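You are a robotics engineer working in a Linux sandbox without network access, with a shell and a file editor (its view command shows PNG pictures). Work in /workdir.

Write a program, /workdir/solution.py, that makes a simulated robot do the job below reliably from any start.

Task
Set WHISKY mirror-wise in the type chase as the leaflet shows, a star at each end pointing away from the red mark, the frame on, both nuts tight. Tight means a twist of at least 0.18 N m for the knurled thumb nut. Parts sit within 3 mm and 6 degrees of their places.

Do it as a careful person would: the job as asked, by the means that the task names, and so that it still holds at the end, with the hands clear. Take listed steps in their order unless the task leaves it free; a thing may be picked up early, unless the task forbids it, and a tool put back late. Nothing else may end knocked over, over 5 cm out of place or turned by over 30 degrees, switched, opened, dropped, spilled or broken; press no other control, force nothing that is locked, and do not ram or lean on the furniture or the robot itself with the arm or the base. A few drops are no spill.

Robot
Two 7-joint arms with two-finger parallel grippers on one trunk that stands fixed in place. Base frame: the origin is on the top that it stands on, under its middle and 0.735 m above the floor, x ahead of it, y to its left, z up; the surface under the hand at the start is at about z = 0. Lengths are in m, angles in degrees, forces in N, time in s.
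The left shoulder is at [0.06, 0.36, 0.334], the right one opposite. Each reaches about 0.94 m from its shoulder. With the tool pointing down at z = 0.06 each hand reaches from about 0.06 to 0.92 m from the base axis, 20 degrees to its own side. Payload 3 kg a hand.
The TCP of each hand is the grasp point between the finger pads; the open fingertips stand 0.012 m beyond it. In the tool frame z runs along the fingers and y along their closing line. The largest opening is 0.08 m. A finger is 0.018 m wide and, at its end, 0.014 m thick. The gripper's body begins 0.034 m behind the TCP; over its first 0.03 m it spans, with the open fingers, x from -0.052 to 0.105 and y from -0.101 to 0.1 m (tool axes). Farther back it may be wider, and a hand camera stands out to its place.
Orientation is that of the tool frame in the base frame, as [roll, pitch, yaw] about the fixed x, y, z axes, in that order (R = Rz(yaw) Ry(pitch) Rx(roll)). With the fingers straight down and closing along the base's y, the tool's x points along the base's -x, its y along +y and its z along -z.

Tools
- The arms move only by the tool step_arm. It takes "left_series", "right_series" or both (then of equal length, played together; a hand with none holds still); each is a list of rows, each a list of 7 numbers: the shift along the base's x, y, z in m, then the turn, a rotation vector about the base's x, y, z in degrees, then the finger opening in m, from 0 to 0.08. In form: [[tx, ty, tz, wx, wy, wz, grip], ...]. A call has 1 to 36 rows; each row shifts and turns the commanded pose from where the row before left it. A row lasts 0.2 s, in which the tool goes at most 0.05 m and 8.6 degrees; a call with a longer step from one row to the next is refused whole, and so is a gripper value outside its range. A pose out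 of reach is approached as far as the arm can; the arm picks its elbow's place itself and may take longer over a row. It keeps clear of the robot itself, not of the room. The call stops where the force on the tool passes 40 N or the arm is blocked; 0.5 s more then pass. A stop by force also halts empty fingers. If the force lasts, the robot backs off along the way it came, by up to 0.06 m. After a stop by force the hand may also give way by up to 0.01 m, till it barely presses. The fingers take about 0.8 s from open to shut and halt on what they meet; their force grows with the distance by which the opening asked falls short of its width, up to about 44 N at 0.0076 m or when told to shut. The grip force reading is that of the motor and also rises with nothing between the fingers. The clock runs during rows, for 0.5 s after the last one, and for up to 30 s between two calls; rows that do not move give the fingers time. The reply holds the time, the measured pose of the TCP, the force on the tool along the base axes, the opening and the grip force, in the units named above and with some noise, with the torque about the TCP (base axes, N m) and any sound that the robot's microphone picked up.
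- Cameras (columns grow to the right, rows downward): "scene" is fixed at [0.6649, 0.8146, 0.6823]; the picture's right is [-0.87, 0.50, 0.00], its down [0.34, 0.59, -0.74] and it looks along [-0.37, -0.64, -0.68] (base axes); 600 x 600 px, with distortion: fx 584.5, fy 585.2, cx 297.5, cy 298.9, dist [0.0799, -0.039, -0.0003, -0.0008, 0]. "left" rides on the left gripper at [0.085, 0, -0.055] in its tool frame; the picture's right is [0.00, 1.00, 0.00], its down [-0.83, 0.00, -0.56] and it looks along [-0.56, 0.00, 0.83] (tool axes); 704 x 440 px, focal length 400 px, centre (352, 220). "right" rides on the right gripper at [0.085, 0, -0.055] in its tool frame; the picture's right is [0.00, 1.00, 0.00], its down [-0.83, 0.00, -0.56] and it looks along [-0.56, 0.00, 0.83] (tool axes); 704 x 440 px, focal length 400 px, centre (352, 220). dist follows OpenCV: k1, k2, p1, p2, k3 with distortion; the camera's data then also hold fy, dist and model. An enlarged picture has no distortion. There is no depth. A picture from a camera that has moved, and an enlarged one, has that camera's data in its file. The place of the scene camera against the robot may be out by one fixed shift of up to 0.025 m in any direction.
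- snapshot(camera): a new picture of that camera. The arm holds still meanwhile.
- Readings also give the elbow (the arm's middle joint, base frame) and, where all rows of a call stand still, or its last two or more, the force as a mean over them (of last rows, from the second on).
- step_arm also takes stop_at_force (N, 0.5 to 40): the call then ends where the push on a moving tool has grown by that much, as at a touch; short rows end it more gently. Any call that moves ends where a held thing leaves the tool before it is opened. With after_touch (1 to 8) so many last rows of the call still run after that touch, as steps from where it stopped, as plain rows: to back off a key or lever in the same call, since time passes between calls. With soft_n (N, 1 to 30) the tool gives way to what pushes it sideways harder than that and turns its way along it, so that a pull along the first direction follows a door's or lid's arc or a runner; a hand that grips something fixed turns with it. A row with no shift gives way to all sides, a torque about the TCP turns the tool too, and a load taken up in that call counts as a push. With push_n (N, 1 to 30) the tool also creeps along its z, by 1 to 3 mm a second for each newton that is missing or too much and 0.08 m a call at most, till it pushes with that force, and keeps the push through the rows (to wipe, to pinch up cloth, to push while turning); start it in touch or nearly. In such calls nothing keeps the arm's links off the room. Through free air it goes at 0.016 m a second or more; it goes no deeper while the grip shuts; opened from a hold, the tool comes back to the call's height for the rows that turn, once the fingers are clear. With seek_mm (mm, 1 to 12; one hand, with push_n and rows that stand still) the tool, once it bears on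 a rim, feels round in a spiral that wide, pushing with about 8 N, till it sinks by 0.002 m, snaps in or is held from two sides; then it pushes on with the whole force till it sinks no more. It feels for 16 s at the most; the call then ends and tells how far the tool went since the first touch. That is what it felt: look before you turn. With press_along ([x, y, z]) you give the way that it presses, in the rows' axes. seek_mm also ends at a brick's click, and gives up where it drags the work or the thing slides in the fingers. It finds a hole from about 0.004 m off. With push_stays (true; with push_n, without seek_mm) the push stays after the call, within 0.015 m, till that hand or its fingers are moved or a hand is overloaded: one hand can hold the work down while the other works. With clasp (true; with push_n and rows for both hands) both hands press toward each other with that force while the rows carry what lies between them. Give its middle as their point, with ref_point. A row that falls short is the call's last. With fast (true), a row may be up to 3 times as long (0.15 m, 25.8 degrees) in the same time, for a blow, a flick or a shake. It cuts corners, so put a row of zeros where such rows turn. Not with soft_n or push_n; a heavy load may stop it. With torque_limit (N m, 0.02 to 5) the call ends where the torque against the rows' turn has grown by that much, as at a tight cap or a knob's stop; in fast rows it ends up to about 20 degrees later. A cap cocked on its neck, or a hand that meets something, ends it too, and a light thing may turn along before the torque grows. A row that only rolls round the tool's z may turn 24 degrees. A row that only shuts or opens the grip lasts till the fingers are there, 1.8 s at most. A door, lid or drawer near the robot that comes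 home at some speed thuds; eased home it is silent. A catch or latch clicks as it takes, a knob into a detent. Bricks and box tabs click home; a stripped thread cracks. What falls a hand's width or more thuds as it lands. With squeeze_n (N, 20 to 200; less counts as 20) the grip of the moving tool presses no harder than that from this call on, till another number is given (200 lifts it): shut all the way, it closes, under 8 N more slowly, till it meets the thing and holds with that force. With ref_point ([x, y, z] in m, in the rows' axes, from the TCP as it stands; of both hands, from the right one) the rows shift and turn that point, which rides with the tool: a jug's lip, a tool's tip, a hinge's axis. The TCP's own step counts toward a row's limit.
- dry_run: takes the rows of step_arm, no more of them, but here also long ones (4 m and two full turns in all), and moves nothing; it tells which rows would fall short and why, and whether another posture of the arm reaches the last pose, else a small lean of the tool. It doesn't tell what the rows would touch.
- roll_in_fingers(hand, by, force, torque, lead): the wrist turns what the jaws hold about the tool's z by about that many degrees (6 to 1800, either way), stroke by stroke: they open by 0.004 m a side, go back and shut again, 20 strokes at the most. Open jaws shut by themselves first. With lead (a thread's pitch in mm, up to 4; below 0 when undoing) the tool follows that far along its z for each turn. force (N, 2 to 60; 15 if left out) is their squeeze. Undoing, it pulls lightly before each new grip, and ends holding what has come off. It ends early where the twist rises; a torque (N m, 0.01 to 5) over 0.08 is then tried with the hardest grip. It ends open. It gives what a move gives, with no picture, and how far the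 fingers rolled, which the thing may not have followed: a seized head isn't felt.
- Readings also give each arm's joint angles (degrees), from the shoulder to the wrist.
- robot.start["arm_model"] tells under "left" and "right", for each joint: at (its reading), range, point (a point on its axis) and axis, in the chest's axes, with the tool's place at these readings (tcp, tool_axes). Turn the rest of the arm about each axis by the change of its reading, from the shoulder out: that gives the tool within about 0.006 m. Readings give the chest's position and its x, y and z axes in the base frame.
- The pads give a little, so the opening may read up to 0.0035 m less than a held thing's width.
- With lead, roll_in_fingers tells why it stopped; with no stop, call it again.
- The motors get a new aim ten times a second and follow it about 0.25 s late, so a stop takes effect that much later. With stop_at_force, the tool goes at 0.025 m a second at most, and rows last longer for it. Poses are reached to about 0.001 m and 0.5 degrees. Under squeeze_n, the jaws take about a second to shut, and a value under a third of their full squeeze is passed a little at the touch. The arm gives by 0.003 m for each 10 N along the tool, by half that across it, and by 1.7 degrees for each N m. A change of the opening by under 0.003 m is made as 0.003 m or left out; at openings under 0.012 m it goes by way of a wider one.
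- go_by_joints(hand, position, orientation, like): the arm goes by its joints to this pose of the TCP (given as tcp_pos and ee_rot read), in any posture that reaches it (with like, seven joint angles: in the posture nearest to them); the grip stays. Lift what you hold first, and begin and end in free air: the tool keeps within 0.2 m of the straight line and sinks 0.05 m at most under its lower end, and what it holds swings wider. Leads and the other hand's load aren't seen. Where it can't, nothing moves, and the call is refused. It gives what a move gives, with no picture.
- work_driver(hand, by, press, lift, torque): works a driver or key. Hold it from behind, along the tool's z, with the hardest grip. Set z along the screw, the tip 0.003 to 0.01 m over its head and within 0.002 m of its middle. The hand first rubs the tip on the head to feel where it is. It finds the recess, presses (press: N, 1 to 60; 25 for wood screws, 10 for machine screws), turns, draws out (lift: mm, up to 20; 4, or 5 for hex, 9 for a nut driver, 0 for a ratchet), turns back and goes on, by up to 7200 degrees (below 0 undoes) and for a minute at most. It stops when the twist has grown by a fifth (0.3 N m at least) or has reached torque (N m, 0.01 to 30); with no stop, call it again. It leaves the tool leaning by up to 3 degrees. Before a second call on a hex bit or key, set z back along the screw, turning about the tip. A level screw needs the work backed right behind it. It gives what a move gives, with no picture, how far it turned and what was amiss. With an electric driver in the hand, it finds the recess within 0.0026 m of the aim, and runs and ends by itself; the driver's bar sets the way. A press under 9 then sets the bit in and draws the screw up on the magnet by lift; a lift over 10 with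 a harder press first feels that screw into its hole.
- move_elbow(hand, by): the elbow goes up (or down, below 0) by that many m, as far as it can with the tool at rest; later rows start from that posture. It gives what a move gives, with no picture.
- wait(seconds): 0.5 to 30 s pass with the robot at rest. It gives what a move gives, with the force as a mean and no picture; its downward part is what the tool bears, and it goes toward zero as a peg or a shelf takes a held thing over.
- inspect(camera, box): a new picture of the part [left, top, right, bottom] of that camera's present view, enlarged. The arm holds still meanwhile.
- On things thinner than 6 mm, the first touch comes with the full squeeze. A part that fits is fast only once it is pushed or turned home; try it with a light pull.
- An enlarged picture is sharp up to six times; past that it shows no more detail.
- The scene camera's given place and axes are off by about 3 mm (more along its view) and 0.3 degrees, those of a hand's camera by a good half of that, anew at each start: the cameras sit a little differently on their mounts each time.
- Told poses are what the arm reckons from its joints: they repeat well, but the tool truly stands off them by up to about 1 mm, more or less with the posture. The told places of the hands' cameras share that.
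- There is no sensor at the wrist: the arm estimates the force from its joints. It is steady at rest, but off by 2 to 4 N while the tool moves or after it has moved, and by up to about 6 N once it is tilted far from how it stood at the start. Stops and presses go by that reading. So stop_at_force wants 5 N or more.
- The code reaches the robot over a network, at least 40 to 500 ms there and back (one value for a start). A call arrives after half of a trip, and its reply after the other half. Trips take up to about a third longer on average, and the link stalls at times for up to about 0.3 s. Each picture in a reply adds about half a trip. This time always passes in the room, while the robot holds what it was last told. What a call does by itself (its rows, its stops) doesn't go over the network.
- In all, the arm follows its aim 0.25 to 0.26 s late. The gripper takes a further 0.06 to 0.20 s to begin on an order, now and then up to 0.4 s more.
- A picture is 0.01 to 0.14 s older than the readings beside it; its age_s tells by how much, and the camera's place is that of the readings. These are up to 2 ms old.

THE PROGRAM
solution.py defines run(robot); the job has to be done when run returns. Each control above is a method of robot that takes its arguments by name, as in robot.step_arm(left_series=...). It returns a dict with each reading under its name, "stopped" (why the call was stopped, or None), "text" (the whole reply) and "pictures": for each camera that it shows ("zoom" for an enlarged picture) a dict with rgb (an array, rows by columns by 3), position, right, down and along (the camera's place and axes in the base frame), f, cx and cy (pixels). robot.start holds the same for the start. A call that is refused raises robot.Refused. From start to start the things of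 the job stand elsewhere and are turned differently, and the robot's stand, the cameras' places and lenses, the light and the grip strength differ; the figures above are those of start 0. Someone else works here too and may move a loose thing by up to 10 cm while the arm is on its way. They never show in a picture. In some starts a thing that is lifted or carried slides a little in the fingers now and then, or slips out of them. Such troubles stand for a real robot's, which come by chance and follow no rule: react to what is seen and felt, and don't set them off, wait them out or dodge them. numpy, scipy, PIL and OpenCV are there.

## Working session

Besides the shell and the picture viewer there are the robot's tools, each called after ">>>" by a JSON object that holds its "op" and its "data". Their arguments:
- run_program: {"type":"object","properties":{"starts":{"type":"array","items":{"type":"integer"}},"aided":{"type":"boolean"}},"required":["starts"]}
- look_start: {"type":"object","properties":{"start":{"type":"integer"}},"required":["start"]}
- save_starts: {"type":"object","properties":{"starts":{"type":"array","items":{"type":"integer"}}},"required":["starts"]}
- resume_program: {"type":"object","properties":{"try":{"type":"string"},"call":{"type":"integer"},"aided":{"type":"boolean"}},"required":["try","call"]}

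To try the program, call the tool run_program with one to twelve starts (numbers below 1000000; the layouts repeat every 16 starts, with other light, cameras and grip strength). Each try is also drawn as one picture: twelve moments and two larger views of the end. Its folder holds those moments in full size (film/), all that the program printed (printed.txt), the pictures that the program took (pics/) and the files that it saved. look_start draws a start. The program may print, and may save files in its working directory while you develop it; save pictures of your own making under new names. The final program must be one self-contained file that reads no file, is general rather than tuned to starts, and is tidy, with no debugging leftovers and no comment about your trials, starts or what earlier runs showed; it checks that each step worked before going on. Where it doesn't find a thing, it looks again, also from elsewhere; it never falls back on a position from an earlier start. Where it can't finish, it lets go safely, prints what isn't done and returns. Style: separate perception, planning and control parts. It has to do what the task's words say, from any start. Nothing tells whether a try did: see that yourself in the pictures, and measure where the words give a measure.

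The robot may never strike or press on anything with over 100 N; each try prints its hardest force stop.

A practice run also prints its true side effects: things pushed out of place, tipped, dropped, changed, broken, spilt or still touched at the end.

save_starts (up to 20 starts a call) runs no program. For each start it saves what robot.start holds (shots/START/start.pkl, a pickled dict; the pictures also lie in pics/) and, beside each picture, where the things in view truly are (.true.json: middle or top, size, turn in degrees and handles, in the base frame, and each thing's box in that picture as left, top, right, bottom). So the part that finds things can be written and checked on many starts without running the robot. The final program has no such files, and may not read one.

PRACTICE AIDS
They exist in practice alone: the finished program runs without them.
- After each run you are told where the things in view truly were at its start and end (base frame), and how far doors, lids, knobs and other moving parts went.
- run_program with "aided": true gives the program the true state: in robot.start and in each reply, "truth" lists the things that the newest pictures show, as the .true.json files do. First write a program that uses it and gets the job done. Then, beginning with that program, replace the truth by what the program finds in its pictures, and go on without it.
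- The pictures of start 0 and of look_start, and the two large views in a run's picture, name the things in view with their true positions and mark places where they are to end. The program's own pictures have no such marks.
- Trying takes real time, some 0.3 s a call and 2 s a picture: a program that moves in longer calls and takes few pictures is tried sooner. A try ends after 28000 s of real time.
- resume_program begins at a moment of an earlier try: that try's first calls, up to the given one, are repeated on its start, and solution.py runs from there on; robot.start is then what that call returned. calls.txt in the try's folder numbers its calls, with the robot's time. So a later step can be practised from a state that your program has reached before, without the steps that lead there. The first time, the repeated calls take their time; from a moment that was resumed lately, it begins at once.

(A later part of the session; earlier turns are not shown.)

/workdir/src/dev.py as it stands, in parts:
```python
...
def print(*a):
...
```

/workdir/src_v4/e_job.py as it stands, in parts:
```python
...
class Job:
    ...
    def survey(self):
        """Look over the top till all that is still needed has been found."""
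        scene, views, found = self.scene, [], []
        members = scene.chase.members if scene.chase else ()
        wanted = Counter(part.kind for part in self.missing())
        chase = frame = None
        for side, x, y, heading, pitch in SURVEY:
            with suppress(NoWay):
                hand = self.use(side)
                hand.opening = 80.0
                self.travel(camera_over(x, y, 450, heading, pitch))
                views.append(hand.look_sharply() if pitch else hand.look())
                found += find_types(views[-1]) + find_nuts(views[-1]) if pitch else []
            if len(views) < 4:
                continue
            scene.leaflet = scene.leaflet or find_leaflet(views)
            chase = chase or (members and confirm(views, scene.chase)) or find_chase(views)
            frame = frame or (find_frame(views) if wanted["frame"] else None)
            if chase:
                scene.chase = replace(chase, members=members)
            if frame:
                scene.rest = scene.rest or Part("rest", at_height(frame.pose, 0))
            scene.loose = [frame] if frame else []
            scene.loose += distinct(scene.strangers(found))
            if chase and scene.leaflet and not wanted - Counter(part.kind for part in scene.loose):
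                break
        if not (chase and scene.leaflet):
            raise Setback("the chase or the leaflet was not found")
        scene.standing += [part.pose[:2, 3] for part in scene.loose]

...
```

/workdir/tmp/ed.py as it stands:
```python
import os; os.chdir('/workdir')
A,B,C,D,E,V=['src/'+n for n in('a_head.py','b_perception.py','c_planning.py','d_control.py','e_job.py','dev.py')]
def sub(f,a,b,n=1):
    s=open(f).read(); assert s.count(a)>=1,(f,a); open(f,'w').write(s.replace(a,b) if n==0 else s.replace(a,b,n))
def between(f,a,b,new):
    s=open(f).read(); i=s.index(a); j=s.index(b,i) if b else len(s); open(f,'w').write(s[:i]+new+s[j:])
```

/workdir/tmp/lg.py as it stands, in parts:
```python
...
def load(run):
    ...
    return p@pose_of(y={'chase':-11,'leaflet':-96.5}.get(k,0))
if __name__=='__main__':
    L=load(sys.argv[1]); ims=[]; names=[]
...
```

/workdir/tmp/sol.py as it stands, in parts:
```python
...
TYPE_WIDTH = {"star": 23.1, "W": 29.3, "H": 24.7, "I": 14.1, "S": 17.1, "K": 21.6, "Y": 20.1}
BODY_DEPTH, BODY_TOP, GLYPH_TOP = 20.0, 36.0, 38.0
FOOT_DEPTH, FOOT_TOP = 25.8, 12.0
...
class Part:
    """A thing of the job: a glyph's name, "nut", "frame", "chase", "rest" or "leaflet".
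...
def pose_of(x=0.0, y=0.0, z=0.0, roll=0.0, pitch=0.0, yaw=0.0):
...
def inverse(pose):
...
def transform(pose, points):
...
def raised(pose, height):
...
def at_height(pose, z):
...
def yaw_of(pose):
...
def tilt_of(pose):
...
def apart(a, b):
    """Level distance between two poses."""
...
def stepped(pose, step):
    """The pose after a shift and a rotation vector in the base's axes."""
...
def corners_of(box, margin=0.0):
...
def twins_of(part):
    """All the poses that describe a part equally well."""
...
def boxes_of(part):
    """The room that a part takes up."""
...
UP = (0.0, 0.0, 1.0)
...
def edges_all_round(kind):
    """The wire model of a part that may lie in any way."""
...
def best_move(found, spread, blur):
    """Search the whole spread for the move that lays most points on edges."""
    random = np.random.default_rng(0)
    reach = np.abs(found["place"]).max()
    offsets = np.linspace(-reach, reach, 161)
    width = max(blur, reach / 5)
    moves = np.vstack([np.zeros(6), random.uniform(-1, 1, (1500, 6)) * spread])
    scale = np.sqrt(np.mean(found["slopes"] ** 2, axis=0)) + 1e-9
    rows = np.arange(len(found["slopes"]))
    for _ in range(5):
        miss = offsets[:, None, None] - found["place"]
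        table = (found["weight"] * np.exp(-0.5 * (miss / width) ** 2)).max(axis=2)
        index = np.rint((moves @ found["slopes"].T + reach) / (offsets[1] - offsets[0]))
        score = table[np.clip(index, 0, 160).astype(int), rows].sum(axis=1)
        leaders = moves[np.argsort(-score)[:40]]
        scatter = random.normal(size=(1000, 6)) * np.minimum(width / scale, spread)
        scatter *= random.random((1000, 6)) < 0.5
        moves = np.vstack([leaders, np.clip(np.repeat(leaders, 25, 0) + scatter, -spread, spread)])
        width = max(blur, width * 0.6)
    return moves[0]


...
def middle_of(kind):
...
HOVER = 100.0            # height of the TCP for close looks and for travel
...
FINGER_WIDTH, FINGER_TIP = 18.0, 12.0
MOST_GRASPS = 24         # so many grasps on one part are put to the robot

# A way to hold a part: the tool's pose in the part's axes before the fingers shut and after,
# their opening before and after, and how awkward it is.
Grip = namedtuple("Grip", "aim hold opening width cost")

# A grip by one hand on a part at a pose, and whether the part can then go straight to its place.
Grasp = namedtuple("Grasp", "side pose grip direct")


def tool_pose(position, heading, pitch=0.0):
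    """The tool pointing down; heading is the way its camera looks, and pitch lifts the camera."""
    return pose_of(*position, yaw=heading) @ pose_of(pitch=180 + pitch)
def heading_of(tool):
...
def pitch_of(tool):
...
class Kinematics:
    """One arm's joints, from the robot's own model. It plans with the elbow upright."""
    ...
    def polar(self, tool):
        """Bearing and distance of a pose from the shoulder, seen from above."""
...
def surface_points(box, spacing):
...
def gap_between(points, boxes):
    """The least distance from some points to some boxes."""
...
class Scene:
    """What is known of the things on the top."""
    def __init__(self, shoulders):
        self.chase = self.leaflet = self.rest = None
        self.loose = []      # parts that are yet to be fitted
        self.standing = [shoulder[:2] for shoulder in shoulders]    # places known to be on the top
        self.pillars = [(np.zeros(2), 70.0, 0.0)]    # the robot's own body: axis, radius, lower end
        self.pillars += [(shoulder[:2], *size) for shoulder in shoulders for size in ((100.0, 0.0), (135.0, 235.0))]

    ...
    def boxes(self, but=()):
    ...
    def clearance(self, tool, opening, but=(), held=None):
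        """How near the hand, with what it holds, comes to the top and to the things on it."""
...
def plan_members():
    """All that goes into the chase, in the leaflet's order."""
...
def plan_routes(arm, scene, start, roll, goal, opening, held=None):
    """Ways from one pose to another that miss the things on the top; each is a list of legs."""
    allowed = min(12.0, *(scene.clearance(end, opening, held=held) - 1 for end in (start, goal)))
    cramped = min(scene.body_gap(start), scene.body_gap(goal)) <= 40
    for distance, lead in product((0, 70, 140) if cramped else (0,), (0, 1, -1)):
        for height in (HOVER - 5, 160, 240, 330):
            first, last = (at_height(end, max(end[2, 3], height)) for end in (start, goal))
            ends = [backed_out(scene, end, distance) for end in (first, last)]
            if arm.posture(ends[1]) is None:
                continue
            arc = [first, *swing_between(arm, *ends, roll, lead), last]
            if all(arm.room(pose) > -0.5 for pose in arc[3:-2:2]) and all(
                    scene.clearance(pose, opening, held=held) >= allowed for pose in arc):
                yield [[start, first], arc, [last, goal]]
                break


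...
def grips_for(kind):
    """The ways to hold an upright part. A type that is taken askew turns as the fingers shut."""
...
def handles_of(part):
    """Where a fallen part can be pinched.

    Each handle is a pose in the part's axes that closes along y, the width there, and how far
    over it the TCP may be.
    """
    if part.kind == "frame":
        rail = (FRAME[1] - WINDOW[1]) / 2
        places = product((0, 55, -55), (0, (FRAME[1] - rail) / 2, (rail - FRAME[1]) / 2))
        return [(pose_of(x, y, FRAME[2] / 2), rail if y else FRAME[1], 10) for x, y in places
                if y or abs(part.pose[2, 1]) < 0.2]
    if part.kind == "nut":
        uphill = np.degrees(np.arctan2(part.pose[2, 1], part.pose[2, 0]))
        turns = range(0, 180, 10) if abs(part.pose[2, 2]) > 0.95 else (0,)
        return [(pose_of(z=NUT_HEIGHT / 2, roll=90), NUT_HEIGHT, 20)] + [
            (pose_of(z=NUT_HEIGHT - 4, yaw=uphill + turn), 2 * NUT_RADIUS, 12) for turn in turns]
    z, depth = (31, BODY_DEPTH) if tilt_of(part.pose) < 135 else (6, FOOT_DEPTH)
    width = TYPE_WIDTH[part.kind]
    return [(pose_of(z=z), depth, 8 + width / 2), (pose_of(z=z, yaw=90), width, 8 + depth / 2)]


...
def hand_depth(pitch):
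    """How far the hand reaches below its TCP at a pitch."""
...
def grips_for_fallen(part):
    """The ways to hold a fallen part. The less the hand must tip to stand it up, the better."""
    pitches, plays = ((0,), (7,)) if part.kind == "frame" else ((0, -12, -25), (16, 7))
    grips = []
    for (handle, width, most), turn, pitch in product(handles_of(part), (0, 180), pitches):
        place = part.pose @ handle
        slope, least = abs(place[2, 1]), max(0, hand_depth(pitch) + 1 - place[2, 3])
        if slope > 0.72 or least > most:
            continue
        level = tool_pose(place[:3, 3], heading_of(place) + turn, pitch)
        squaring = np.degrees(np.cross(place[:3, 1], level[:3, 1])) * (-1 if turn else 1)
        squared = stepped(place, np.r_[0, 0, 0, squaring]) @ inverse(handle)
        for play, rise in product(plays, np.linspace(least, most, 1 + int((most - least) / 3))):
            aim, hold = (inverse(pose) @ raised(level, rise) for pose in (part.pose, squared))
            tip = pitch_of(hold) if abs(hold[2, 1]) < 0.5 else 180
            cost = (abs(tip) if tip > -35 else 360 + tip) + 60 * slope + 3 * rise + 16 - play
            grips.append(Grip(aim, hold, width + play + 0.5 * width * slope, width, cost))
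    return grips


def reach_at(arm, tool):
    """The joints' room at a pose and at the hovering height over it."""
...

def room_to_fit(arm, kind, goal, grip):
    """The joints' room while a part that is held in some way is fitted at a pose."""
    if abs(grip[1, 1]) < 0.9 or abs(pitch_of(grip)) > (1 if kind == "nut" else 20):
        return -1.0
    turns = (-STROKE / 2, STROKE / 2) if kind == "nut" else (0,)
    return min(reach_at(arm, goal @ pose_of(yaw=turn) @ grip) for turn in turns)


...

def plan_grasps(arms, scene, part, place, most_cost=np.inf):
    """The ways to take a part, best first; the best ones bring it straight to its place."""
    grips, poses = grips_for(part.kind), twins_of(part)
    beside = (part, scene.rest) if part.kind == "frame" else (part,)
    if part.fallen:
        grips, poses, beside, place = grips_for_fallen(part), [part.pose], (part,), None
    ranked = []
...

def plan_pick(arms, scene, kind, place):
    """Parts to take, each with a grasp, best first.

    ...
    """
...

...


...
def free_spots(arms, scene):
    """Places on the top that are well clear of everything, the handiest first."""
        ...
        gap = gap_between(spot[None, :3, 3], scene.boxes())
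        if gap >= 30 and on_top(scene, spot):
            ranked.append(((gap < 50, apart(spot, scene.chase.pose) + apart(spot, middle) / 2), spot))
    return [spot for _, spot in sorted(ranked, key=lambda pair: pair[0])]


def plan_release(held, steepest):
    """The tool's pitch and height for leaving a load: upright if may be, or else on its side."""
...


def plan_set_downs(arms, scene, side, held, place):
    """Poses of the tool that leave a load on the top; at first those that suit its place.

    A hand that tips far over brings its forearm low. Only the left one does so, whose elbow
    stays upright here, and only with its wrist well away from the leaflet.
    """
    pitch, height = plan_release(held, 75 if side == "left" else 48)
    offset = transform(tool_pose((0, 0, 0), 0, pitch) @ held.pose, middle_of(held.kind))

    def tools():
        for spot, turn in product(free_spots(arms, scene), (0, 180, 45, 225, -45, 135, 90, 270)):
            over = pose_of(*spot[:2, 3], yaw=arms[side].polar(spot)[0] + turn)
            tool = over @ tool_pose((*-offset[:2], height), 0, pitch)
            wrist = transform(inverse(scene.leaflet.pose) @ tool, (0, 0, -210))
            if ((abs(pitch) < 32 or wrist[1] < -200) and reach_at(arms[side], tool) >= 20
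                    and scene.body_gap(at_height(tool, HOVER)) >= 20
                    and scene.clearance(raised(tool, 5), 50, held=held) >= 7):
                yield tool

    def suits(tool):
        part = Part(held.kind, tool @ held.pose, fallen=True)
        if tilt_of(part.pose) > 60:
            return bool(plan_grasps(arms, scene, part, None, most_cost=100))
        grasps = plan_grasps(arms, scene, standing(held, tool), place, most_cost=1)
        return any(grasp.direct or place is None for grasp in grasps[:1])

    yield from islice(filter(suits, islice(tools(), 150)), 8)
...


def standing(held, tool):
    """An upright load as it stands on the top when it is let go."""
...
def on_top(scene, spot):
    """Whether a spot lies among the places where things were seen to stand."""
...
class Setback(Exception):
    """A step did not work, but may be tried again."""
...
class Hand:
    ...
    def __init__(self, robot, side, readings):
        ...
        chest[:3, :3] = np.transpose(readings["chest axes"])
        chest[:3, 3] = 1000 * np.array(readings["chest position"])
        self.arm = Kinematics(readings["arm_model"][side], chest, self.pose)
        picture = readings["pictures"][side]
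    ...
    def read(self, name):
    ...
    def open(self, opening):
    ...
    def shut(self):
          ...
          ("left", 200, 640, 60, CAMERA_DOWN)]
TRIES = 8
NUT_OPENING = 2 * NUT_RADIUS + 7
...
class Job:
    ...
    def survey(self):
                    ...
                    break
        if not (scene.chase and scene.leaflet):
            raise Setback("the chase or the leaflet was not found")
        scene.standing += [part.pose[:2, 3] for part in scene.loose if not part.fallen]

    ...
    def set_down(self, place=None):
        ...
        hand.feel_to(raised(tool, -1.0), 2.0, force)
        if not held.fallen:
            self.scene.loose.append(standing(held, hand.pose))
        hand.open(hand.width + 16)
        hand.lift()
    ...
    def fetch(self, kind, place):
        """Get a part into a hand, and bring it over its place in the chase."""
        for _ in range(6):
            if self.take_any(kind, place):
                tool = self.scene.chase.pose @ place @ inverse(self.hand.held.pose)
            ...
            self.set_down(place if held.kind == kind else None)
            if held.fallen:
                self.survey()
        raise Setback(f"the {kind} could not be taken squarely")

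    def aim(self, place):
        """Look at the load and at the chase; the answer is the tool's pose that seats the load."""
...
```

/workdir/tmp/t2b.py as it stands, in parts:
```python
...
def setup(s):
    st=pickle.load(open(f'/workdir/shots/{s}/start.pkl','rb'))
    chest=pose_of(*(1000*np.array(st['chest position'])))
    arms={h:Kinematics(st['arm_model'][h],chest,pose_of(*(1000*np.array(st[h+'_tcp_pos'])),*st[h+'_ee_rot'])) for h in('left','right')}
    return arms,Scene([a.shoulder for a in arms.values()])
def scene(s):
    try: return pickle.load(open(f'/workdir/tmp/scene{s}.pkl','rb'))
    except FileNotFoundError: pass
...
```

View /workdir/tmp/o.png

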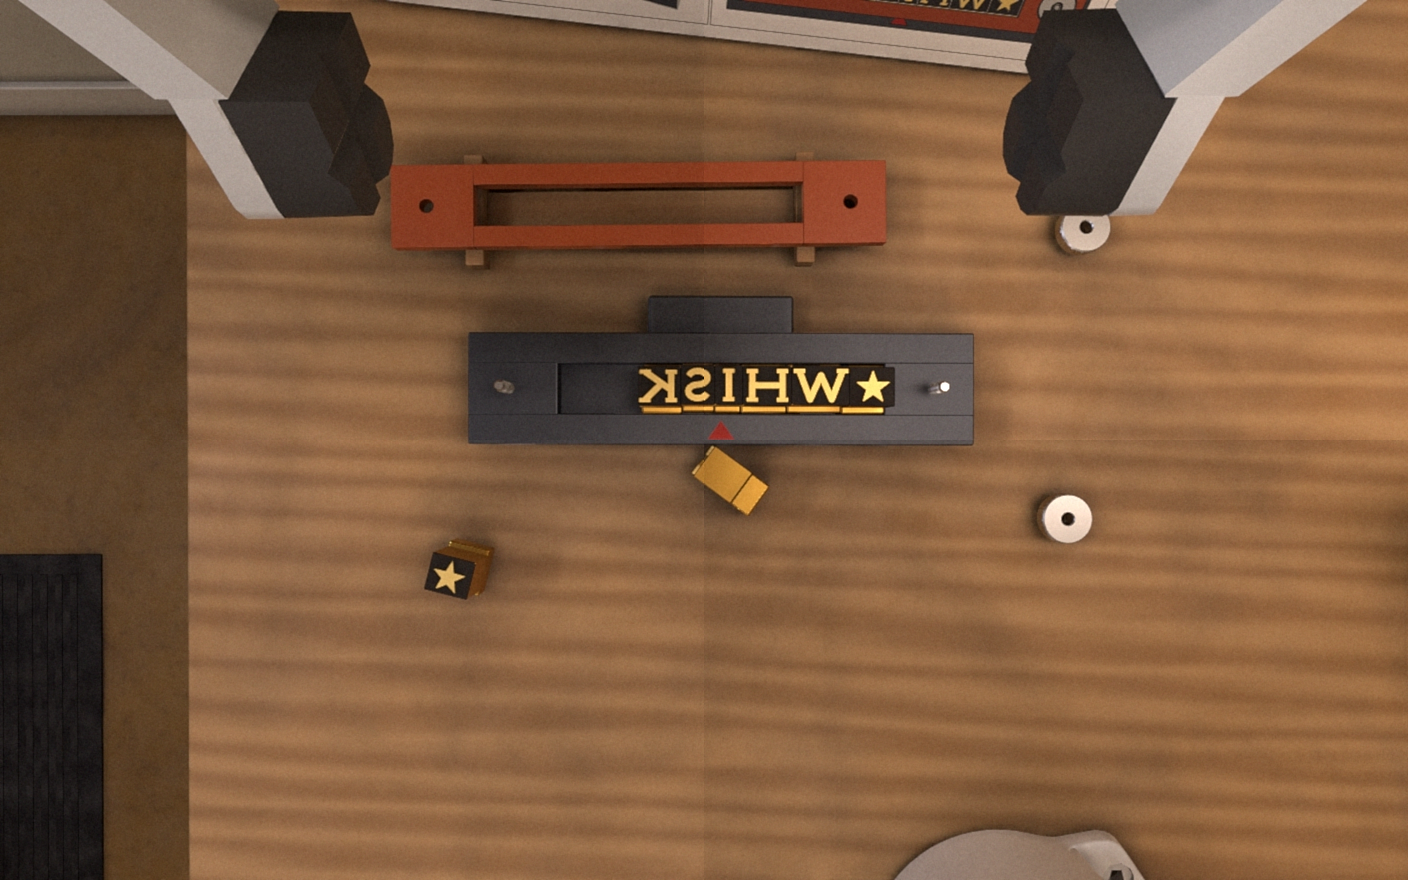

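```bash
cd /workdir; cat > tmp/e1.py <<'EOF'
from ed import *
sub(C,'''MOST_GRASPS = 24         # so many grasps on one part are put to the robot
''','''MOST_GRASPS = 24         # so many grasps on one part are put to the robot

# How far a hand may tip. That brings its forearm low, and the right one lies across the top.
STEEPEST = {"left": 75, "right": 48}
''')
sub(C,'''Grasp = namedtuple("Grasp", "side pose grip direct")
''','''Grasp = namedtuple("Grasp", "side pose grip direct")

# A way to leave a load on the top: how poor it is, and the tool's pitch and height.
Release = namedtuple("Release", "cost pitch height")
''')
sub(C,'''    z, depth = (31, BODY_DEPTH) if tilt_of(part.pose) < 135 else (6, FOOT_DEPTH)
    width = TYPE_WIDTH[part.kind]
    return [(pose_of(z=z), depth, 8 + width / 2), (pose_of(z=z, yaw=90), width, 8 + depth / 2)]
''','''    width, handles = TYPE_WIDTH[part.kind], []
    for z, depth in ((31, BODY_DEPTH), (22, BODY_DEPTH), (6, FOOT_DEPTH), (0, FOOT_DEPTH)):
        handles += [(pose_of(z=z), depth, 8 + width / 2), (pose_of(z=z, yaw=90), width, 8 + depth / 2)]
    aside = np.cross(part.pose[2, :3], UP)    # level and across the type
    return handles + [(pose_of(*shift * aside[:2], GLYPH_TOP / 2, roll=90), GLYPH_TOP, 12)
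                      for shift in (0, 6, -6)]
''')
sub(C,'''    """The ways to hold a fallen part. The less the hand must tip to stand it up, the better."""
    pitches, plays = ((0,), (7,)) if part.kind == "frame" else ((0, -12, -25), (16, 7))
''','''    """The ways to hold a fallen part, which squares itself to the fingers as they shut."""
    pitches, plays = ((0,), (7,)) if part.kind == "frame" else ((0, -12, -25, 25, 46), (16, 7))
''')
sub(C,'''int((most - least) / 3))):''','''int((most - least) / 4))):''')
sub(C,'''            tip = pitch_of(hold) if abs(hold[2, 1]) < 0.5 else 180
            cost = (abs(tip) if tip > -35 else 360 + tip) + 60 * slope + 3 * rise + 16 - play
''','''            off_middle = np.linalg.norm(hold[:3, 3] - middle_of(part.kind))
            cost = abs(pitch) / 3 + 60 * slope + 2 * rise + off_middle / 2 + 16 - play
''')
between(C,'def plan_grasps(','def plan_pick(','''def plan_release(held, side):
    """How to leave a load on the top: upright if may be, or else on its side."""
    upright = np.clip(round(pitch_of(inverse(held.pose))), -50, STEEPEST[side])
    pitches = np.r_[np.arange(-39, STEEPEST[side] + 1, 3), upright]
    up = np.column_stack([np.sin(np.radians(pitches)), 0 * pitches, -np.cos(np.radians(pitches))])
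    under = -(up @ np.vstack([corners_of(box) for box in boxes_of(held)]).T).min(axis=1)
    drop = np.maximum(0, np.array([hand_depth(pitch) for pitch in pitches]) + 1.5 - under)
    tilt = np.degrees(np.arccos(np.clip(up @ held.pose[:3, 2], -1, 1)))
    rights_itself = tilt < (50 if held.kind == "nut" else 17)
    costs = np.where(rights_itself, tilt / (3 if held.kind == "nut" else 1), 80 + 40 * (abs(tilt - 90) > 12))
    costs = costs + np.abs(pitches) / 10 + 2 * drop + 100 * (drop > 15)
    return Release(*min(zip(costs, pitches, under + drop)))


def plan_grasps(arms, scene, part, place, most_cost=np.inf):
    """The ways to take a part, best first.

    The best ones bring it straight to its place or, if it has fallen, let it be stood up.
    """
    grips, poses = grips_for(part.kind), twins_of(part)
    beside = (part, scene.rest) if part.kind == "frame" else (part,)
    if part.fallen:
        grips, poses, beside, place = grips_for_fallen(part), [part.pose], (part,), None
    ranked = []
    for grip, side in product(grips, arms):
        cost, end_room = grip.cost, -1.0
        if part.fallen:
            cost += 3 * plan_release(Part(part.kind, inverse(grip.hold)), side).cost
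        if cost > most_cost:
            continue
        if place is not None:
            end_room = room_to_fit(arms[side], part.kind, scene.chase.pose @ place, grip.hold)
        for pose in poses:
            tool = pose @ grip.aim
            room = reach_at(arms[side], tool)
            if room < 4 or part.fallen and not spares_leaflet(scene, tool):
                continue
            gap = min(scene.clearance(at_height(tool, z), grip.opening, but=beside)
                      for z in np.linspace(tool[2, 3], HOVER, 3))
            body_gap = min(scene.body_gap(tool), scene.body_gap(at_height(tool, HOVER)))
            if gap < 1.5 or body_gap < -60:
                continue
            worth = min(room, 30) / 2 + 3 * min(gap, 12) - cost
            worth += (30 if part.fallen else 8) * (side == "left")
            worth += min(body_gap, 20) + (4 * body_gap - 100) * (body_gap < 0)
            worth += (end_room > 15) * (100 + min(end_room, 30) / 2)
            ranked.append((worth, Grasp(side, pose, grip, end_room > 15)))
    return [grasp for _, grasp in sorted(ranked, key=lambda pair: -pair[0])[:MOST_GRASPS]]


''')
sub(C,'''def room_to_fit(''','''def spares_leaflet(scene, tool):
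    """Whether the forearm, which comes low when the hand tips, stays well before the leaflet."""
    return abs(pitch_of(tool)) < 32 or transform(inverse(scene.leaflet.pose) @ tool, (0, 0, -210))[1] < -200


def room_to_fit(''')
between(C,'def plan_release(held, steepest)','def standing(','''def plan_set_downs(arms, scene, side, held, place):
    """Poses of the tool that leave a load on the top; at first those that suit the next step."""
    _, pitch, height = plan_release(held, side)
    offset = transform(tool_pose((0, 0, 0), 0, pitch) @ held.pose, middle_of(held.kind))

    def tools():
        for spot, turn in product(free_spots(arms, scene), (0, 180, 45, 225, -45, 135, 90, 270)):
            over = pose_of(*spot[:2, 3], yaw=arms[side].polar(spot)[0] + turn)
            tool = over @ tool_pose((*-offset[:2], height), 0, pitch)
            if (spares_leaflet(scene, tool) and reach_at(arms[side], tool) >= 20
                    and scene.body_gap(at_height(tool, HOVER)) >= 20
                    and scene.clearance(raised(tool, 5), 50, held=held) >= 7):
                yield tool

    def suits(tool):
        part = Part(held.kind, tool @ held.pose, fallen=True)
        if tilt_of(part.pose) > 60:
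            return bool(plan_grasps(arms, scene, part, None, most_cost=100))
        grasps = plan_grasps(arms, scene, standing(held, tool), place, most_cost=1)
        return any(grasp.direct or place is None for grasp in grasps[:1])

    yield from islice(filter(suits, islice(tools(), 150)), 8)
    yield from islice(tools(), 0, 60, 3)


''')
EOF
(cd tmp; python3 e1.py); python3 build.py
cat > tmp/t15.py <<'EOF'
# offline chain simulation of the stand-up planning
from lg import *
import time
from multiprocessing import Pool
def scene(s):
    arms,old=pickle.load(open(f'/workdir/tmp/scene{s}.pkl','rb'))
    st=pickle.load(open(f'/workdir/shots/{s}/start.pkl','rb')); chest=pose_of(*(1000*np.array(st['chest position'])))
    arms={h:Kinematics(st['arm_model'][h],chest,pose_of(*(1000*np.array(st[h+'_tcp_pos'])),*st[h+'_ee_rot'])) for h in('left','right')}
    sc=Scene([a.shoulder for a in arms.values()]); cp=lambda p:Part(p.kind,p.pose.copy(),p.score)
    sc.chase,sc.leaflet,sc.rest,sc.loose,sc.standing=cp(old.chase),cp(old.leaflet),cp(old.rest),[cp(p) for p in old.loose],list(old.standing)
    return arms,sc
def rest(kind,pose):
    t=tilt_of(pose); m=transform(pose,middle_of(kind))
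    if t<(50 if kind=='nut' else 22): return Part(kind,pose_of(*m[:2],yaw=yaw_of(pose)))
    up=pose[2,:3].copy()
    if t>(130 if kind=='nut' else 150): up=np.array([0,0,-1.])
    elif kind=='nut': up[2]=0
    elif abs(up[0])>abs(up[1]): up=np.array([np.sign(up[0]),0,0])
    else: up=np.array([0,np.sign(up[1]),-0.122])
    up=up/np.linalg.norm(up); v=pose[:3,:3]@up; ax=np.cross(v,UP); ang=np.degrees(np.arctan2(np.linalg.norm(ax),v[2]))
    p=stepped(pose,np.r_[0,0,0,ax/(np.linalg.norm(ax)+1e-9)*ang]); p[:3,3]+=m-transform(p,middle_of(kind))
    low=(transform(p,edges_all_round(kind)[:,:3]))[:,2].min()
    return Part(kind,raised(p,-low),fallen=True)
def one(a):
    s,seed=a; rnd=np.random.default_rng(seed*100+s); arms,sc=scene(s); M=plan_members(); k=int(rnd.choice([0,1,2,3,4,5,6,7,7,9,10]))
    for m in M[:k+1]:
        p=min((p for p in sc.loose if p.kind==m.kind),key=lambda p:apart(p.pose,sc.chase.pose@m.pose)); sc.loose.remove(p)
    sc.chase.members=tuple(M[:k]); kind=p.kind; a,b=p.pose[:2,3],(sc.chase.pose@M[k].pose)[:2,3]
    for _ in range(1000):
        xy=a+(b-a)*rnd.choice([0,rnd.random(),0.8])+rnd.normal(size=2)*20
        R=Rotation.random(random_state=rnd.integers(1e9)).as_matrix(); P=np.eye(4); P[:3,:3]=R; P[:3,3]=np.r_[xy,20]-R@middle_of(kind)
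        q=rest(kind,P)
        if q.fallen and gap_between(np.vstack([surface_points(b_,3) for b_ in boxes_of(q)]),sc.boxes())>0.3 and min(np.linalg.norm(xy-ar.shoulder[:2]) for ar in arms.values())>150: break
    out=f'{s}/{seed} {kind} at {np.round(xy)} gap{gap_between(np.vstack([surface_points(b_,3) for b_ in boxes_of(q)]),sc.boxes()):.0f} t{tilt_of(q.pose):.0f}:'; t0=time.time()
    for n in range(5):
        G=plan_grasps(arms,sc,q,None)
        if not G: return out+' NOGRASP'
        g=G[0]; held=Part(kind,inverse(g.grip.hold),fallen=True); t=g.pose@g.grip.aim
        tool=next(plan_set_downs(arms,sc,g.side,held,M[k].pose),None)
        out+=f' {g.side[0]} p{pitch_of(t):.0f} z{g.grip.hold[2,3]:.0f}'
        if tool is None: return out+' NOSPOT'
        q=rest(kind,tool@held.pose); out+=f'>p{pitch_of(tool):.0f} ({tool[0,3]:.0f},{tool[1,3]:.0f}) t{tilt_of(tool@held.pose):.0f} |'
        if not q.fallen: return out+f' ok{n+1} {time.time()-t0:.0f}s'
    return out+' LOOP'
if __name__=='__main__':
    for r in Pool(2).imap(one,[(s,seed) for seed in range(int(sys.argv[1]),int(sys.argv[2])) for s in range(16,32)]): print(r,flush=True)
EOF
time python3 tmp/t15.py 0 2
```

```text
built 2125 lines
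16/0 K at [464. 385.] gap11 t90: l p-12 z31>p69 (310,276) t9 | ok1 4s
17/0 star at [492. 424.] gap11 t90: l p-25 z31>p65 (373,337) t0 | ok1 4s
18/0 nut at [331. 102.] gap6 t90: l p-0 z6>p-0 (244,93) t90 | l p-0 z9>p54 (273,293) t36 | ok2 4s
19/0 Y at [239. 406.] gap100 t97: l p46 z19>p-0 (404,427) t90 | l p-25 z31>p65 (372,402) t0 | ok2 9smultiprocessing.pool.RemoteTraceback: 
"""
Traceback (most recent call last):
  File "/workdir/tmp/t15.py", line 27, in one
    p=min((p for p in sc.loose if p.kind==m.kind),key=lambda p:apart(p.pose,sc.chase.pose@m.pose)); sc.loose.remove(p)
ValueError: min() iterable argument is empty
"""

The above exception was the direct cause of the following exception:

Traceback (most recent call last):
  File "/workdir/tmp/t15.py", line 46, in <module>
    for r in Pool(2).imap(one,[(s,seed) for seed in range(int(sys.argv[1]),int(sys.argv[2])) for s in range(16,32)]): print(r,flush=True)
             ~~~~~~~~~~~~^^^^^^^^^^^^^^^^^^^^^^^^^^^^^^^^^^^^^^^^^^^^^^^^^^^^^^^^^^^^^^^^^^^^^^^^^^^^^^^^^^^^^^^^^^^
ValueError: min() iterable argument is empty

real	0m13.877s
user	0m27.301s
sys	0m0.067s
```

```bash
cd /workdir; python3 - <<'EOF'
s=open('tmp/t15.py').read()
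s=s.replace("p=min((p for p in sc.loose if p.kind==m.kind),key","sc.loose+=[Part(m.kind,sc.chase.pose@pose_of(-100,-120))]*(not any(p.kind==m.kind for p in sc.loose)); p=min((p for p in sc.loose if p.kind==m.kind),key")
open('tmp/t15.py','w').write(s)
EOF
time timeout 570 python3 tmp/t15.py 0 4
```

```text
16/0 K at [464. 385.] gap11 t90: l p-12 z31>p69 (310,276) t9 | ok1 4s
17/0 star at [492. 424.] gap11 t90: l p-25 z31>p65 (373,337) t0 | ok1 5s
18/0 nut at [331. 102.] gap6 t90: l p-0 z6>p-0 (244,93) t90 | l p-0 z9>p54 (273,293) t36 | ok2 5s
19/0 Y at [239. 406.] gap100 t97: l p46 z19>p-0 (404,427) t90 | l p-25 z31>p65 (372,402) t0 | ok2 10s
20/0 nut at [214. 148.] gap75 t90: l p-25 z9>p48 (362,332) t17 | ok1 2s
21/0 I at [365. 302.] gap8 t90: l p-0 z19>p6 (178,45) t90 | l p-0 z19>p-0 (177,46) t90 | l p-25 z31>p65 (213,262) t0 | ok3 8s
22/0 star at [419. 472.] gap100 t90: l p-0 z19>p-0 (397,352) t90 | l p-25 z31>p65 (368,335) t0 | ok2 10s
23/0 star at [296. 189.] gap32 t90: l p-25 z31>p65 (332,267) t0 | ok1 4s
24/0 S at [234. 187.] gap32 t90: l p25 z19>p-0 (161,52) t90 | l p-25 z31>p65 (252,208) t0 | ok2 7s
25/0 K at [394. 362.] gap46 t90: l p-25 z31>p65 (302,262) t0 | ok1 5s
26/0 nut at [353.  92.] gap17 t180: l p-25 z-3>p54 (268,272) t101 | r p-0 z9>p48 (295,237) t42 | ok2 6s
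27/0 star at [188. 176.] gap53 t90: r p46 z31>p-39 (164,157) t5 | ok1 4s
28/0 star at [350. 454.] gap100 t90: l p46 z31>p-39 (318,316) t5 | ok1 5s
29/0 nut at [225. -18.] gap95 t90: l p-12 z9>p51 (154,59) t27 | ok1 2s
30/0 W at [214. 291.] gap58 t90: r p-12 z19>p-0 (188,21) t90 | l p-0 z31>p75 (226,359) t15 | ok2 12s
31/0 Y at [243. 228.] gap27 t97: r p-0 z5>p-0 (311,303) t97 | l p-25 z29>p66 (326,324) t6 | ok2 10s
16/1 H at [286. 209.] gap3 t90: r p-0 z-0>p3 (325,263) t93 | l p-12 z22>p-3 (247,101) t99 | l p-12 z31>p69 (309,274) t9 | ok3 17s
17/1 W at [422. 368.] gap20 t90: l p-25 z31>p65 (422,396) t0 | ok1 6s
18/1 S at [264. 216.] gap29 t90: l p46 z6>p-30 (334,310) t14 | ok1 3s
19/1 S at [368. 386.] gap30 t90: l p-25 z31>p65 (362,374) t0 | ok1 4s
20/1 I at [323. 335.] gap59 t90: l p25 z22>p15 (358,330) t100 | l p-25 z31>p65 (304,280) t0 | ok2 5s
21/1 H at [190. 197.] gap72 t90: r p46 z31>p-39 (221,211) t5 | ok1 4s
22/1 nut at [448. 137.] gap56 t90: l p25 z9>p-30 (364,329) t35 | ok1 3s
23/1 star at [295. 204.] gap26 t90: l p-25 z31>p65 (282,276) t0 | ok1 4s
24/1 nut at [232.  40.] gap2 t180: l p46 z-3>p-33 (157,64) t101 | r p-0 z9>p48 (186,197) t42 | ok2 6s
25/1 S at [247. 290.] gap73 t97: r p-0 z5>p-0 (258,220) t97 | l p-25 z29>p66 (279,239) t6 | ok2 10s
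26/1 I at [365. 371.] gap12 t97: l p-12 z31>p69 (209,205) t16 | ok1 5s
27/1 K at [404. 472.] gap51 t97: l p46 z30>p-39 (297,242) t12 | ok1 4s
28/1 star at [370. 407.] gap64 t90: l p46 z0>p-30 (213,184) t14 | ok1 5s
29/1 Y at [200. 123.] gap18 t180: l p-25 z0>p54 (142,144) t101 | r p-0 z5>p-0 (271,213) t97 | r p-0 z21>p-0 (264,227) t97 | r p-0 z21>p-0 (264,227) t97 | r p-0 z21>p-0 (264,227) t97 | LOOP
30/1 star at [385. 400.] gap72 t97: l p46 z21>p-36 (187,80) t15 | ok1 5s
31/1 K at [418. 399.] gap33 t90: l p-12 z31>p69 (325,319) t9 | ok1 4s
16/2 nut at [360.  59.] gap51 t90: l p-12 z9>p54 (281,303) t24 | ok1 2s
17/2 star at [500. 451.] gap27 t97: l p46 z29>p-39 (374,344) t12 | ok1 5s
18/2 Y at [206. 118.] gap55 t97: l p-25 z21>p60 (275,299) t12 | ok1 5s
19/2 W at [384. 498.] gap40 t90: l p-25 z31>p65 (303,310) t0 | ok1 6s
20/2 star at [437. 443.] gap66 t97: l p46 z30>p-39 (333,306) t12 | ok1 5s
21/2 I at [475. 401.] gap30 t90: l p-0 z31>p75 (348,385) t15 | ok1 2s
22/2 S at [420. 325.] gap2 t90: l p-0 z19>p3 (397,347) t90 | l p-12 z31>p69 (369,340) t9 | ok2 8s
23/2 I at [440. 365.] gap16 t90: l p-12 z22>p63 (302,235) t15 | ok1 3s
24/2 nut at [268. -31.] gap69 t90: l p-12 z9>p54 (131,143) t24 | ok1 2s
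25/2 nut at [306.  86.] gap7 t90: l p-0 z9>p54 (270,283) t36 | ok1 2s
26/2 nut at [301. 119.] gap6 t90: l p-0 z6>p-0 (269,94) t90 | l p25 z9>p-33 (269,99) t32 | ok2 5s
27/2 S at [299. 277.] gap53 t97: l p25 z5>p21 (237,166) t101 | r p46 z30>p-39 (296,242) t12 | ok2 9s
28/2 star at [384. 395.] gap46 t97: l p46 z30>p-39 (317,310) t12 | ok1 5s
29/2 K at [409. 400.] gap22 t90: l p-12 z22>p63 (271,297) t15 | ok1 4s
30/2 Y at [235. 223.] gap60 t90: r p-25 z22>p48 (195,138) t17 | ok1 4s
31/2 H at [250. 145.] gap33 t90: l p-12 z22>p-3 (414,390) t99 | l p-25 z31>p65 (410,393) t0 | ok2 11s
16/3 star at [218. 295.] gap51 t97: l p46 z19>p-0 (253,102) t90 | l p-25 z31>p65 (198,52) t0 | ok2 8s
17/3 H at [317. 152.] gap3 t97: l p46 z30>p-39 (427,391) t12 | ok1 6s
18/3 W at [307. 240.] gap4 t97: r p-0 z31>p-3 (334,302) t94 | l p-25 z30>p66 (275,299) t6 | ok2 12s
19/3 nut at [492. 181.] gap43 t90: l p-12 z9>p54 (248,239) t24 | ok1 3s
20/3 I at [225. 348.] gap32 t97: r p-12 z19>p-0 (331,299) t90 | l p25 z19>p-0 (389,352) t90 | l p-25 z29>p66 (306,284) t6 | ok3 18s
21/3 S at [308. 294.] gap49 t180: l p-25 z-0>p54 (181,167) t101 | l p25 z19>p-0 (174,47) t90 | l p-0 z22>p-0 (180,44) t90 | l p-25 z31>p65 (301,268) t0 | ok4 20s
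22/3 W at [287. 410.] gap51 t90: r p46 z31>p-36 (427,379) t8 | ok1 5s
23/3 nut at [381.  89.] gap37 t90: l p46 z9>p-27 (386,339) t17 | ok1 3s
24/3 K at [377. 303.] gap15 t97: l p-0 z21>p-0 (183,26) t97 | l p-25 z30>p66 (278,283) t6 | ok2 14s
25/3 star at [200. 176.] gap31 t180: l p-25 z0 NOSPOT
26/3 H at [216.  59.] gap83 t97: l p-25 z30>p66 (209,202) t6 | ok1 8s
27/3 S at [300. 268.] gap56 t180: l p-25 z0>p54 (177,160) t101 | r p-0 z5>p-0 (299,224) t97 | l p-25 z-3>p57 (355,318) t15 | ok3 20s
28/3 I at [331. 302.] gap21 t180: l p46 z-4>p-33 (332,381) t101 | l p25 z5>p21 (353,327) t101 | l p-25 z21>p60 (400,401) t12 | ok3 20s
29/3 star at [384. 385.] gap68 t180: l p-25 z6>p54 (136,143) t101 | r p-0 z19>p-0 (265,224) t90 | r p46 z31>p-39 (139,94) t5 | ok3 23s
30/3 K at [456. 374.] gap30 t97: l p-12 z29>p69 (162,52) t16 | ok1 5s
31/3 W at [362. 337.] gap24 t90: l p-25 z31>p65 (409,399) t0 | ok1 9s
real	3m59.809s
user	7m50.537s
sys	0m0.184s
```

```bash
cd /workdir; cat > tmp/t16.py <<'EOF'
from t15 import *
import t15
orig=plan_set_downs
def spy(arms,sc,side,held,place):
    r=plan_release(held,side); n=0; log=[]
    pg=sol.plan_grasps
    def pg2(*a,**k):
        g=pg(*a,**k); log.append(len(g)); return g
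    sol.plan_grasps=pg2
    t=next(orig(arms,sc,side,held,place),None); sol.plan_grasps=pg
    print('  release',np.round(r,1),'spots',len(free_spots(arms,sc)),'tested',len(log),'last',log[-1:],flush=True)
    yield from [t]*(t is not None)
t15.plan_set_downs=spy
for a in sys.argv[1:]: print(one(tuple(map(int,a.split('/')))))
EOF
python3 tmp/t16.py 29/1 21/0 25/3 20/3
```

```text
  release [86.3 54.  17.1] spots 56 tested 2 last [4]
  release [80.   0.  17.7] spots 56 tested 2 last [6]
  release [80.   0.  17.2] spots 56 tested 3 last [6]
  release [80.   0.  17.2] spots 56 tested 3 last [6]
  release [80.   0.  17.2] spots 56 tested 3 last [6]
29/1 Y at [200. 123.] gap18 t180: l p-25 z0>p54 (142,144) t101 | r p-0 z5>p-0 (271,213) t97 | r p-0 z21>p-0 (264,227) t97 | r p-0 z21>p-0 (264,227) t97 | r p-0 z21>p-0 (264,227) t97 | LOOP
  release [80.8  6.  14.4] spots 49 tested 1 last [5]
  release [80.   0.  19.1] spots 49 tested 1 last [11]
  release [ 6.5 65.  31. ] spots 49 tested 1 last [2]
21/0 I at [365. 302.] gap8 t90: l p-0 z19>p6 (178,45) t90 | l p-0 z19>p-0 (177,46) t90 | l p-25 z31>p65 (213,262) t0 | ok3 11s
  release [86.3 54.  17.1] spots 47 tested 0 last []
25/3 star at [200. 176.] gap31 t180: l p-25 z0 NOSPOT
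  release [80.   0.  16.6] spots 44 tested 1 last [12]
  release [80.  0. 18.] spots 44 tested 1 last [14]
  release [12.6 66.  31.9] spots 44 tested 1 last [4]
20/3 I at [225. 348.] gap32 t97: r p-12 z19>p-0 (331,299) t90 | l p25 z19>p-0 (389,352) t90 | l p-25 z29>p66 (306,284) t6 | ok3 21s
```

```bash
cd /workdir; cat > tmp/t17.py <<'EOF'
from t15 import *
import t15
orig=plan_grasps
def spy(arms,sc,q,place):
    G=orig(arms,sc,q,place); print(six(q.pose))
    for g in G[:2]+orig(arms,sc,q,place,130)[:4]:
        t=g.pose@g.grip.aim; print('   ',g.side,t[:3,3],round(heading_of(t)),round(pitch_of(t)),'cost',round(g.grip.cost),np.round(plan_release(Part(q.kind,inverse(g.grip.hold)),g.side),1),'room',round(reach_at(arms[g.side],t)),'body',round(min(sc.body_gap(t),sc.body_gap(at_height(t,100)))),'gap',round(sc.clearance(t,g.grip.opening),1))
    return G
t15.plan_grasps=spy
for a in sys.argv[1:]: print(one(tuple(map(int,a.split('/')))))
EOF
python3 tmp/t17.py 29/1 21/0 | cut -c1-150 | sed -n '8,26p;31,60p'
```

```text
    left [112.35 135.97  24.29] -164 46 cost 51 [ 15.9 -39.   34.2] room 16 body -21 gap 14.5
    left [112.35 135.97  15.81] -164 46 cost 32 [ 16.7 -39.   33.9] room 16 body -21 gap 6.0
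    left [112.35 135.97  20.05] -164 46 cost 51 [ 16.  -39.   33.9] room 16 body -21 gap 10.2
[273.25 207.33  14.29 -96.96   0.    25.65]
    right [263.8  227.02  17.16] 116 0 cost 14 [80.   0.  17.2] room 58 body 41 gap 10.2
    right [263.8  227.02  21.31] 116 0 cost 24 [80.   0.  21.3] room 58 body 41 gap 14.3
    right [263.8  227.02  20.41] 116 46 cost 37 [ 22.3 -36.   27.7] room 36 body -47 gap 10.6
    right [263.8  227.02  25.02] 116 46 cost 49 [ 21.  -36.   27.7] room 36 body -47 gap 15.2
    right [263.8  227.02  15.81] 116 46 cost 26 [ 23.6 -36.   27.7] room 35 body -47 gap 6.0
    right [259.93 235.07  20.05] 116 46 cost 42 [ 16.  -39.   33.9] room 34 body -51 gap 10.2
[273.25 207.33  14.29 -96.96   0.    25.65]
    right [263.8  227.02  17.16] 116 0 cost 14 [80.   0.  17.2] room 58 body 41 gap 10.2
    right [263.8  227.02  21.31] 116 0 cost 24 [80.   0.  21.3] room 58 body 41 gap 14.3
    right [263.8  227.02  20.41] 116 46 cost 37 [ 22.3 -36.   27.7] room 36 body -47 gap 10.6
    right [263.8  227.02  25.02] 116 46 cost 49 [ 21.  -36.   27.7] room 36 body -47 gap 15.2
    right [263.8  227.02  15.81] 116 46 cost 26 [ 23.6 -36.   27.7] room 35 body -47 gap 6.0
    right [259.93 235.07  20.05] 116 46 cost 42 [ 16.  -39.   33.9] room 34 body -51 gap 10.2
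[273.25 207.33  14.29 -96.96   0.    25.65]
    right [263.8  227.02  17.16] 116 0 cost 14 [80.   0.  17.2] room 58 body 41 gap 10.2
    right [259.93 235.07  20.05] 116 46 cost 42 [ 16.  -39.   33.9] room 34 body -51 gap 10.2
29/1 Y at [200. 123.] gap18 t180: l p-25 z0>p54 (142,144) t101 | r p-0 z5>p-0 (271,213) t97 | r p-0 z21>p-0 (264,227) t97 | r p-0 z21>p-0 (264,227) t9
[379.78 313.4    7.05 143.42  90.     0.  ]
    left [364.52 302.07  13.  ] -53 0 cost 15 [80.8  6.  14.4] room 9 body 91 gap 3.7
    left [360.94 306.89  13.  ] -53 0 cost 16 [80.3  3.  14. ] room 6 body 88 gap 3.7
[184.87  62.96   7.05 114.58  90.     0.  ]
    left [176.97  45.68  19.05] 155 0 cost 30 [80.   0.  19.1] room 32 body 43 gap 12.1
    left [176.97  45.68  19.05] -25 0 cost 30 [80.   0.  19.1] room 32 body 34 gap 12.1
    left [175.72  42.95  22.1 ] -115 46 cost 53 [ 14.3 -33.   25.8] room 72 body -23 gap 12.3
    left [175.72  42.95  15.81] -115 46 cost 37 [ 14.3 -33.   24.6] room 71 body -23 gap 6.0
    left [175.72  42.95  22.1 ] -115 46 cost 62 [ 14.3 -33.   25.8] room 72 body -23 gap 12.3
    left [171.98  34.77  22.1 ] -115 46 cost 55 [ 11.1 -39.   33.9] room 71 body -27 gap 12.3
[169.07  28.4    7.05 -65.42  90.     0.  ]
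    left [181.96  56.59  22.1 ] -115 -25 cost 48 [ 6.5 65.  31. ] room 37 body 58 gap 8.6
    left [181.96  56.59  15.68] -115 -25 cost 33 [ 6.5 65.  31. ] room 35 body 58 gap 2.4
    left [181.96  56.59  22.1 ] -115 -25 cost 48 [ 6.5 65.  31. ] room 37 body 58 gap 8.6
    left [181.96  56.59  15.68] -115 -25 cost 33 [ 6.5 65.  31. ] room 35 body 58 gap 2.4
    left [181.96  56.59  22.1 ] -115 -25 cost 57 [ 6.5 65.  31. ] room 37 body 58 gap 8.6
    left [181.96  56.59  15.68] -115 -25 cost 42 [ 6.5 65.  31. ] room 35 body 58 gap 2.4
21/0 I at [365. 302.] gap8 t90: l p-0 z19>p6 (178,45) t90 | l p-0 z19>p-0 (177,46) t90 | l p-25 z31>p65 (213,262) t0 | ok3 12s/workdir/tmp/t15.py:36: UserWarning: Gimbal lock detected. Setting third angle to zero since it is not possible to uniquely determine all angles.
  G=plan_grasps(arms,sc,q,None)
```

```bash
cd /workdir; cat > tmp/e2.py <<'EOF'
from ed import *
sub(C,'def plan_release(held, side):','def plan_release(held, steepest):')
sub(C,'''    upright = np.clip(round(pitch_of(inverse(held.pose))), -50, STEEPEST[side])
    pitches = np.r_[np.arange(-39, STEEPEST[side] + 1, 3), upright]
''','''    pitches = np.r_[np.arange(-39, steepest + 1, 3), round(pitch_of(inverse(held.pose)))]
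    pitches = np.clip(pitches, -min(50, steepest), steepest)
''')
sub(C,'''def plan_grasps(arms, scene, part, place, most_cost=np.inf):
    """The ways to take a part, best first.
''','''def plan_grasps(arms, scene, part, place, easy=False):
    """The ways to take a part, or only the easy ones, best first.
''')
sub(C,'''    ranked = []
    for grip, side in product(grips, arms):
        cost, end_room''','''    least_room, least_body_gap = (12, 10) if easy else (4, -60)
    ranked = []
    for grip, side in product(grips, arms):
        cost, end_room''')
sub(C,'inverse(grip.hold)), side).cost','inverse(grip.hold)), STEEPEST[side]).cost')
sub(C,'        if cost > most_cost:','        if easy and cost > (100 if part.fallen else 1):')
sub(C,'if room < 4 or part.fallen','if room < least_room or part.fallen')
sub(C,'body_gap < -60:','body_gap < least_body_gap:')
between(C,'def plan_set_downs(','def standing(','''def plan_set_downs(arms, scene, side, held, place):
    """Poses of the tool that leave a load on the top; at first those that suit the next step."""
    def tools(steepest):
        _, pitch, height = plan_release(held, steepest)
        offset = transform(tool_pose((0, 0, 0), 0, pitch) @ held.pose, middle_of(held.kind))
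        for spot, turn in product(free_spots(arms, scene), (0, 180, 45, 225, -45, 135, 90, 270)):
            over = pose_of(*spot[:2, 3], yaw=arms[side].polar(spot)[0] + turn)
            tool = over @ tool_pose((*-offset[:2], height), 0, pitch)
            if (spares_leaflet(scene, tool) and reach_at(arms[side], tool) >= 20
                    and scene.body_gap(at_height(tool, HOVER)) >= 20
                    and scene.clearance(raised(tool, 5), 50, held=held) >= 7):
                yield tool

    def suits(tool):
        part = Part(held.kind, tool @ held.pose, fallen=True)
        if tilt_of(part.pose) > 60:
            return bool(plan_grasps(arms, scene, part, None, easy=True))
        grasps = plan_grasps(arms, scene, standing(held, tool), place, easy=True)
        return any(grasp.direct or place is None for grasp in grasps[:1])

    yield from islice(filter(suits, islice(tools(STEEPEST[side]), 150)), 8)
    yield from islice(tools(STEEPEST[side]), 0, 60, 3)
    yield from islice(tools(15), 0, 60, 3)


''')
sub(C,'''        if gap >= 30 and on_top(scene, spot):
            ranked.append(((gap < 50, apart(spot, scene.chase.pose) + apart(spot, middle) / 2), spot))
''','''        if gap >= 30 and on_top(scene, spot):
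            tried = any(apart(spot, other) < 60 for other in scene.tried)
            way = apart(spot, scene.chase.pose) + apart(spot, middle) / 2
            ranked.append(((tried, gap < 50, way), spot))
''')
sub(C,'''        self.standing = [shoulder''','''        self.tried = []      # places where a fallen part has been put down before
        self.standing = [shoulder''')
sub(E,'''        if not held.fallen:
            self.scene.loose.append(standing(held, hand.pose))
''','''        if held.fallen:
            self.scene.tried.append(tool)
        else:
            self.scene.loose.append(standing(held, hand.pose))
''')
# routes that straighten a tipped hand first
sub(C,'''    for distance, lead in product((0, 70, 140) if cramped else (0,), (0, 1, -1)):
        for height in (HOVER - 5, 160, 240, 330):
            first, last = (at_height(end, max(end[2, 3], height)) for end in (start, goal))
''','''    starts = [start] + [tool_pose(start[:3, 3], heading_of(start))] * int(abs(pitch_of(start)) > 10)
    for begin, distance, lead in product(starts, (0, 70, 140) if cramped else (0,), (0, 1, -1)):
        for height in (HOVER - 5, 160, 240, 330):
            first, last = (at_height(end, max(end[2, 3], height)) for end in (begin, goal))
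''')
sub(C,'''    """Ways from one pose to another that miss the things on the top; each is a list of legs."""
''','''    """Ways from one pose to another that miss the things on the top; each is a list of legs.

    In the last ones a tipped hand is first set upright.
    """
''')
sub(E,'''        if not (scene.chase and scene.leaflet):
            raise Setback("the chase or the leaflet was not found")
''','''        if len(views) < 4:
            raise Setback("the top could not be looked over")
        if not (scene.chase and scene.leaflet):
            raise Setback("the chase or the leaflet was not found")
''')
sub(E,'TRIES = 8','TRIES = 7')
sub(E,'''        for _ in range(6):
            if self.take_any''','''        for _ in range(5):
            if self.take_any''')
s=open('tmp/t15.py').read().replace("q=rest(kind,tool@held.pose);","q=rest(kind,tool@held.pose); sc.tried.append(tool);"); open('tmp/t15.py','w').write(s)
EOF
(cd tmp; python3 e2.py); python3 build.py; time timeout 575 python3 tmp/t15.py 1 6 > tmp/o.txt; grep -c . tmp/o.txt; grep -o 'ok[0-9]\|LOOP\|NOSPOT\|NOGRASP' tmp/o.txt | sort | uniq -c; grep -v 'ok[12]' tmp/o.txt
```

```text
built 2137 lines
80
     50 ok1
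     27 ok2
      2 ok3
      1 ok5
21/3 S at [308. 294.] gap49 t180: l p-25 z-0>p54 (272,300) t101 | l p25 z19>p-0 (177,46) t90 | l p-25 z31>p65 (349,385) t0 | ok3 18s
25/3 star at [200. 176.] gap31 t180: l p-25 z0>p-0 (165,51) t155 | l p-25 z0>p-0 (391,338) t155 | l p-25 z6>p54 (85,140) t101 | r p-0 z19>p-0 (244,202) t90 | l p-25 z31>p65 (82,140) t0 | ok5 38s
27/3 S at [300. 268.] gap56 t180: l p-25 z0>p54 (354,311) t101 | l p25 z5>p9 (204,50) t81 | l p-25 z30>p66 (300,296) t6 | ok3 23s
real	5m39.229s
user	11m2.236s
sys	0m0.292s
```

```bash
cd /workdir
python3 build.py dev x1
```

```text
built 2288 lines
```

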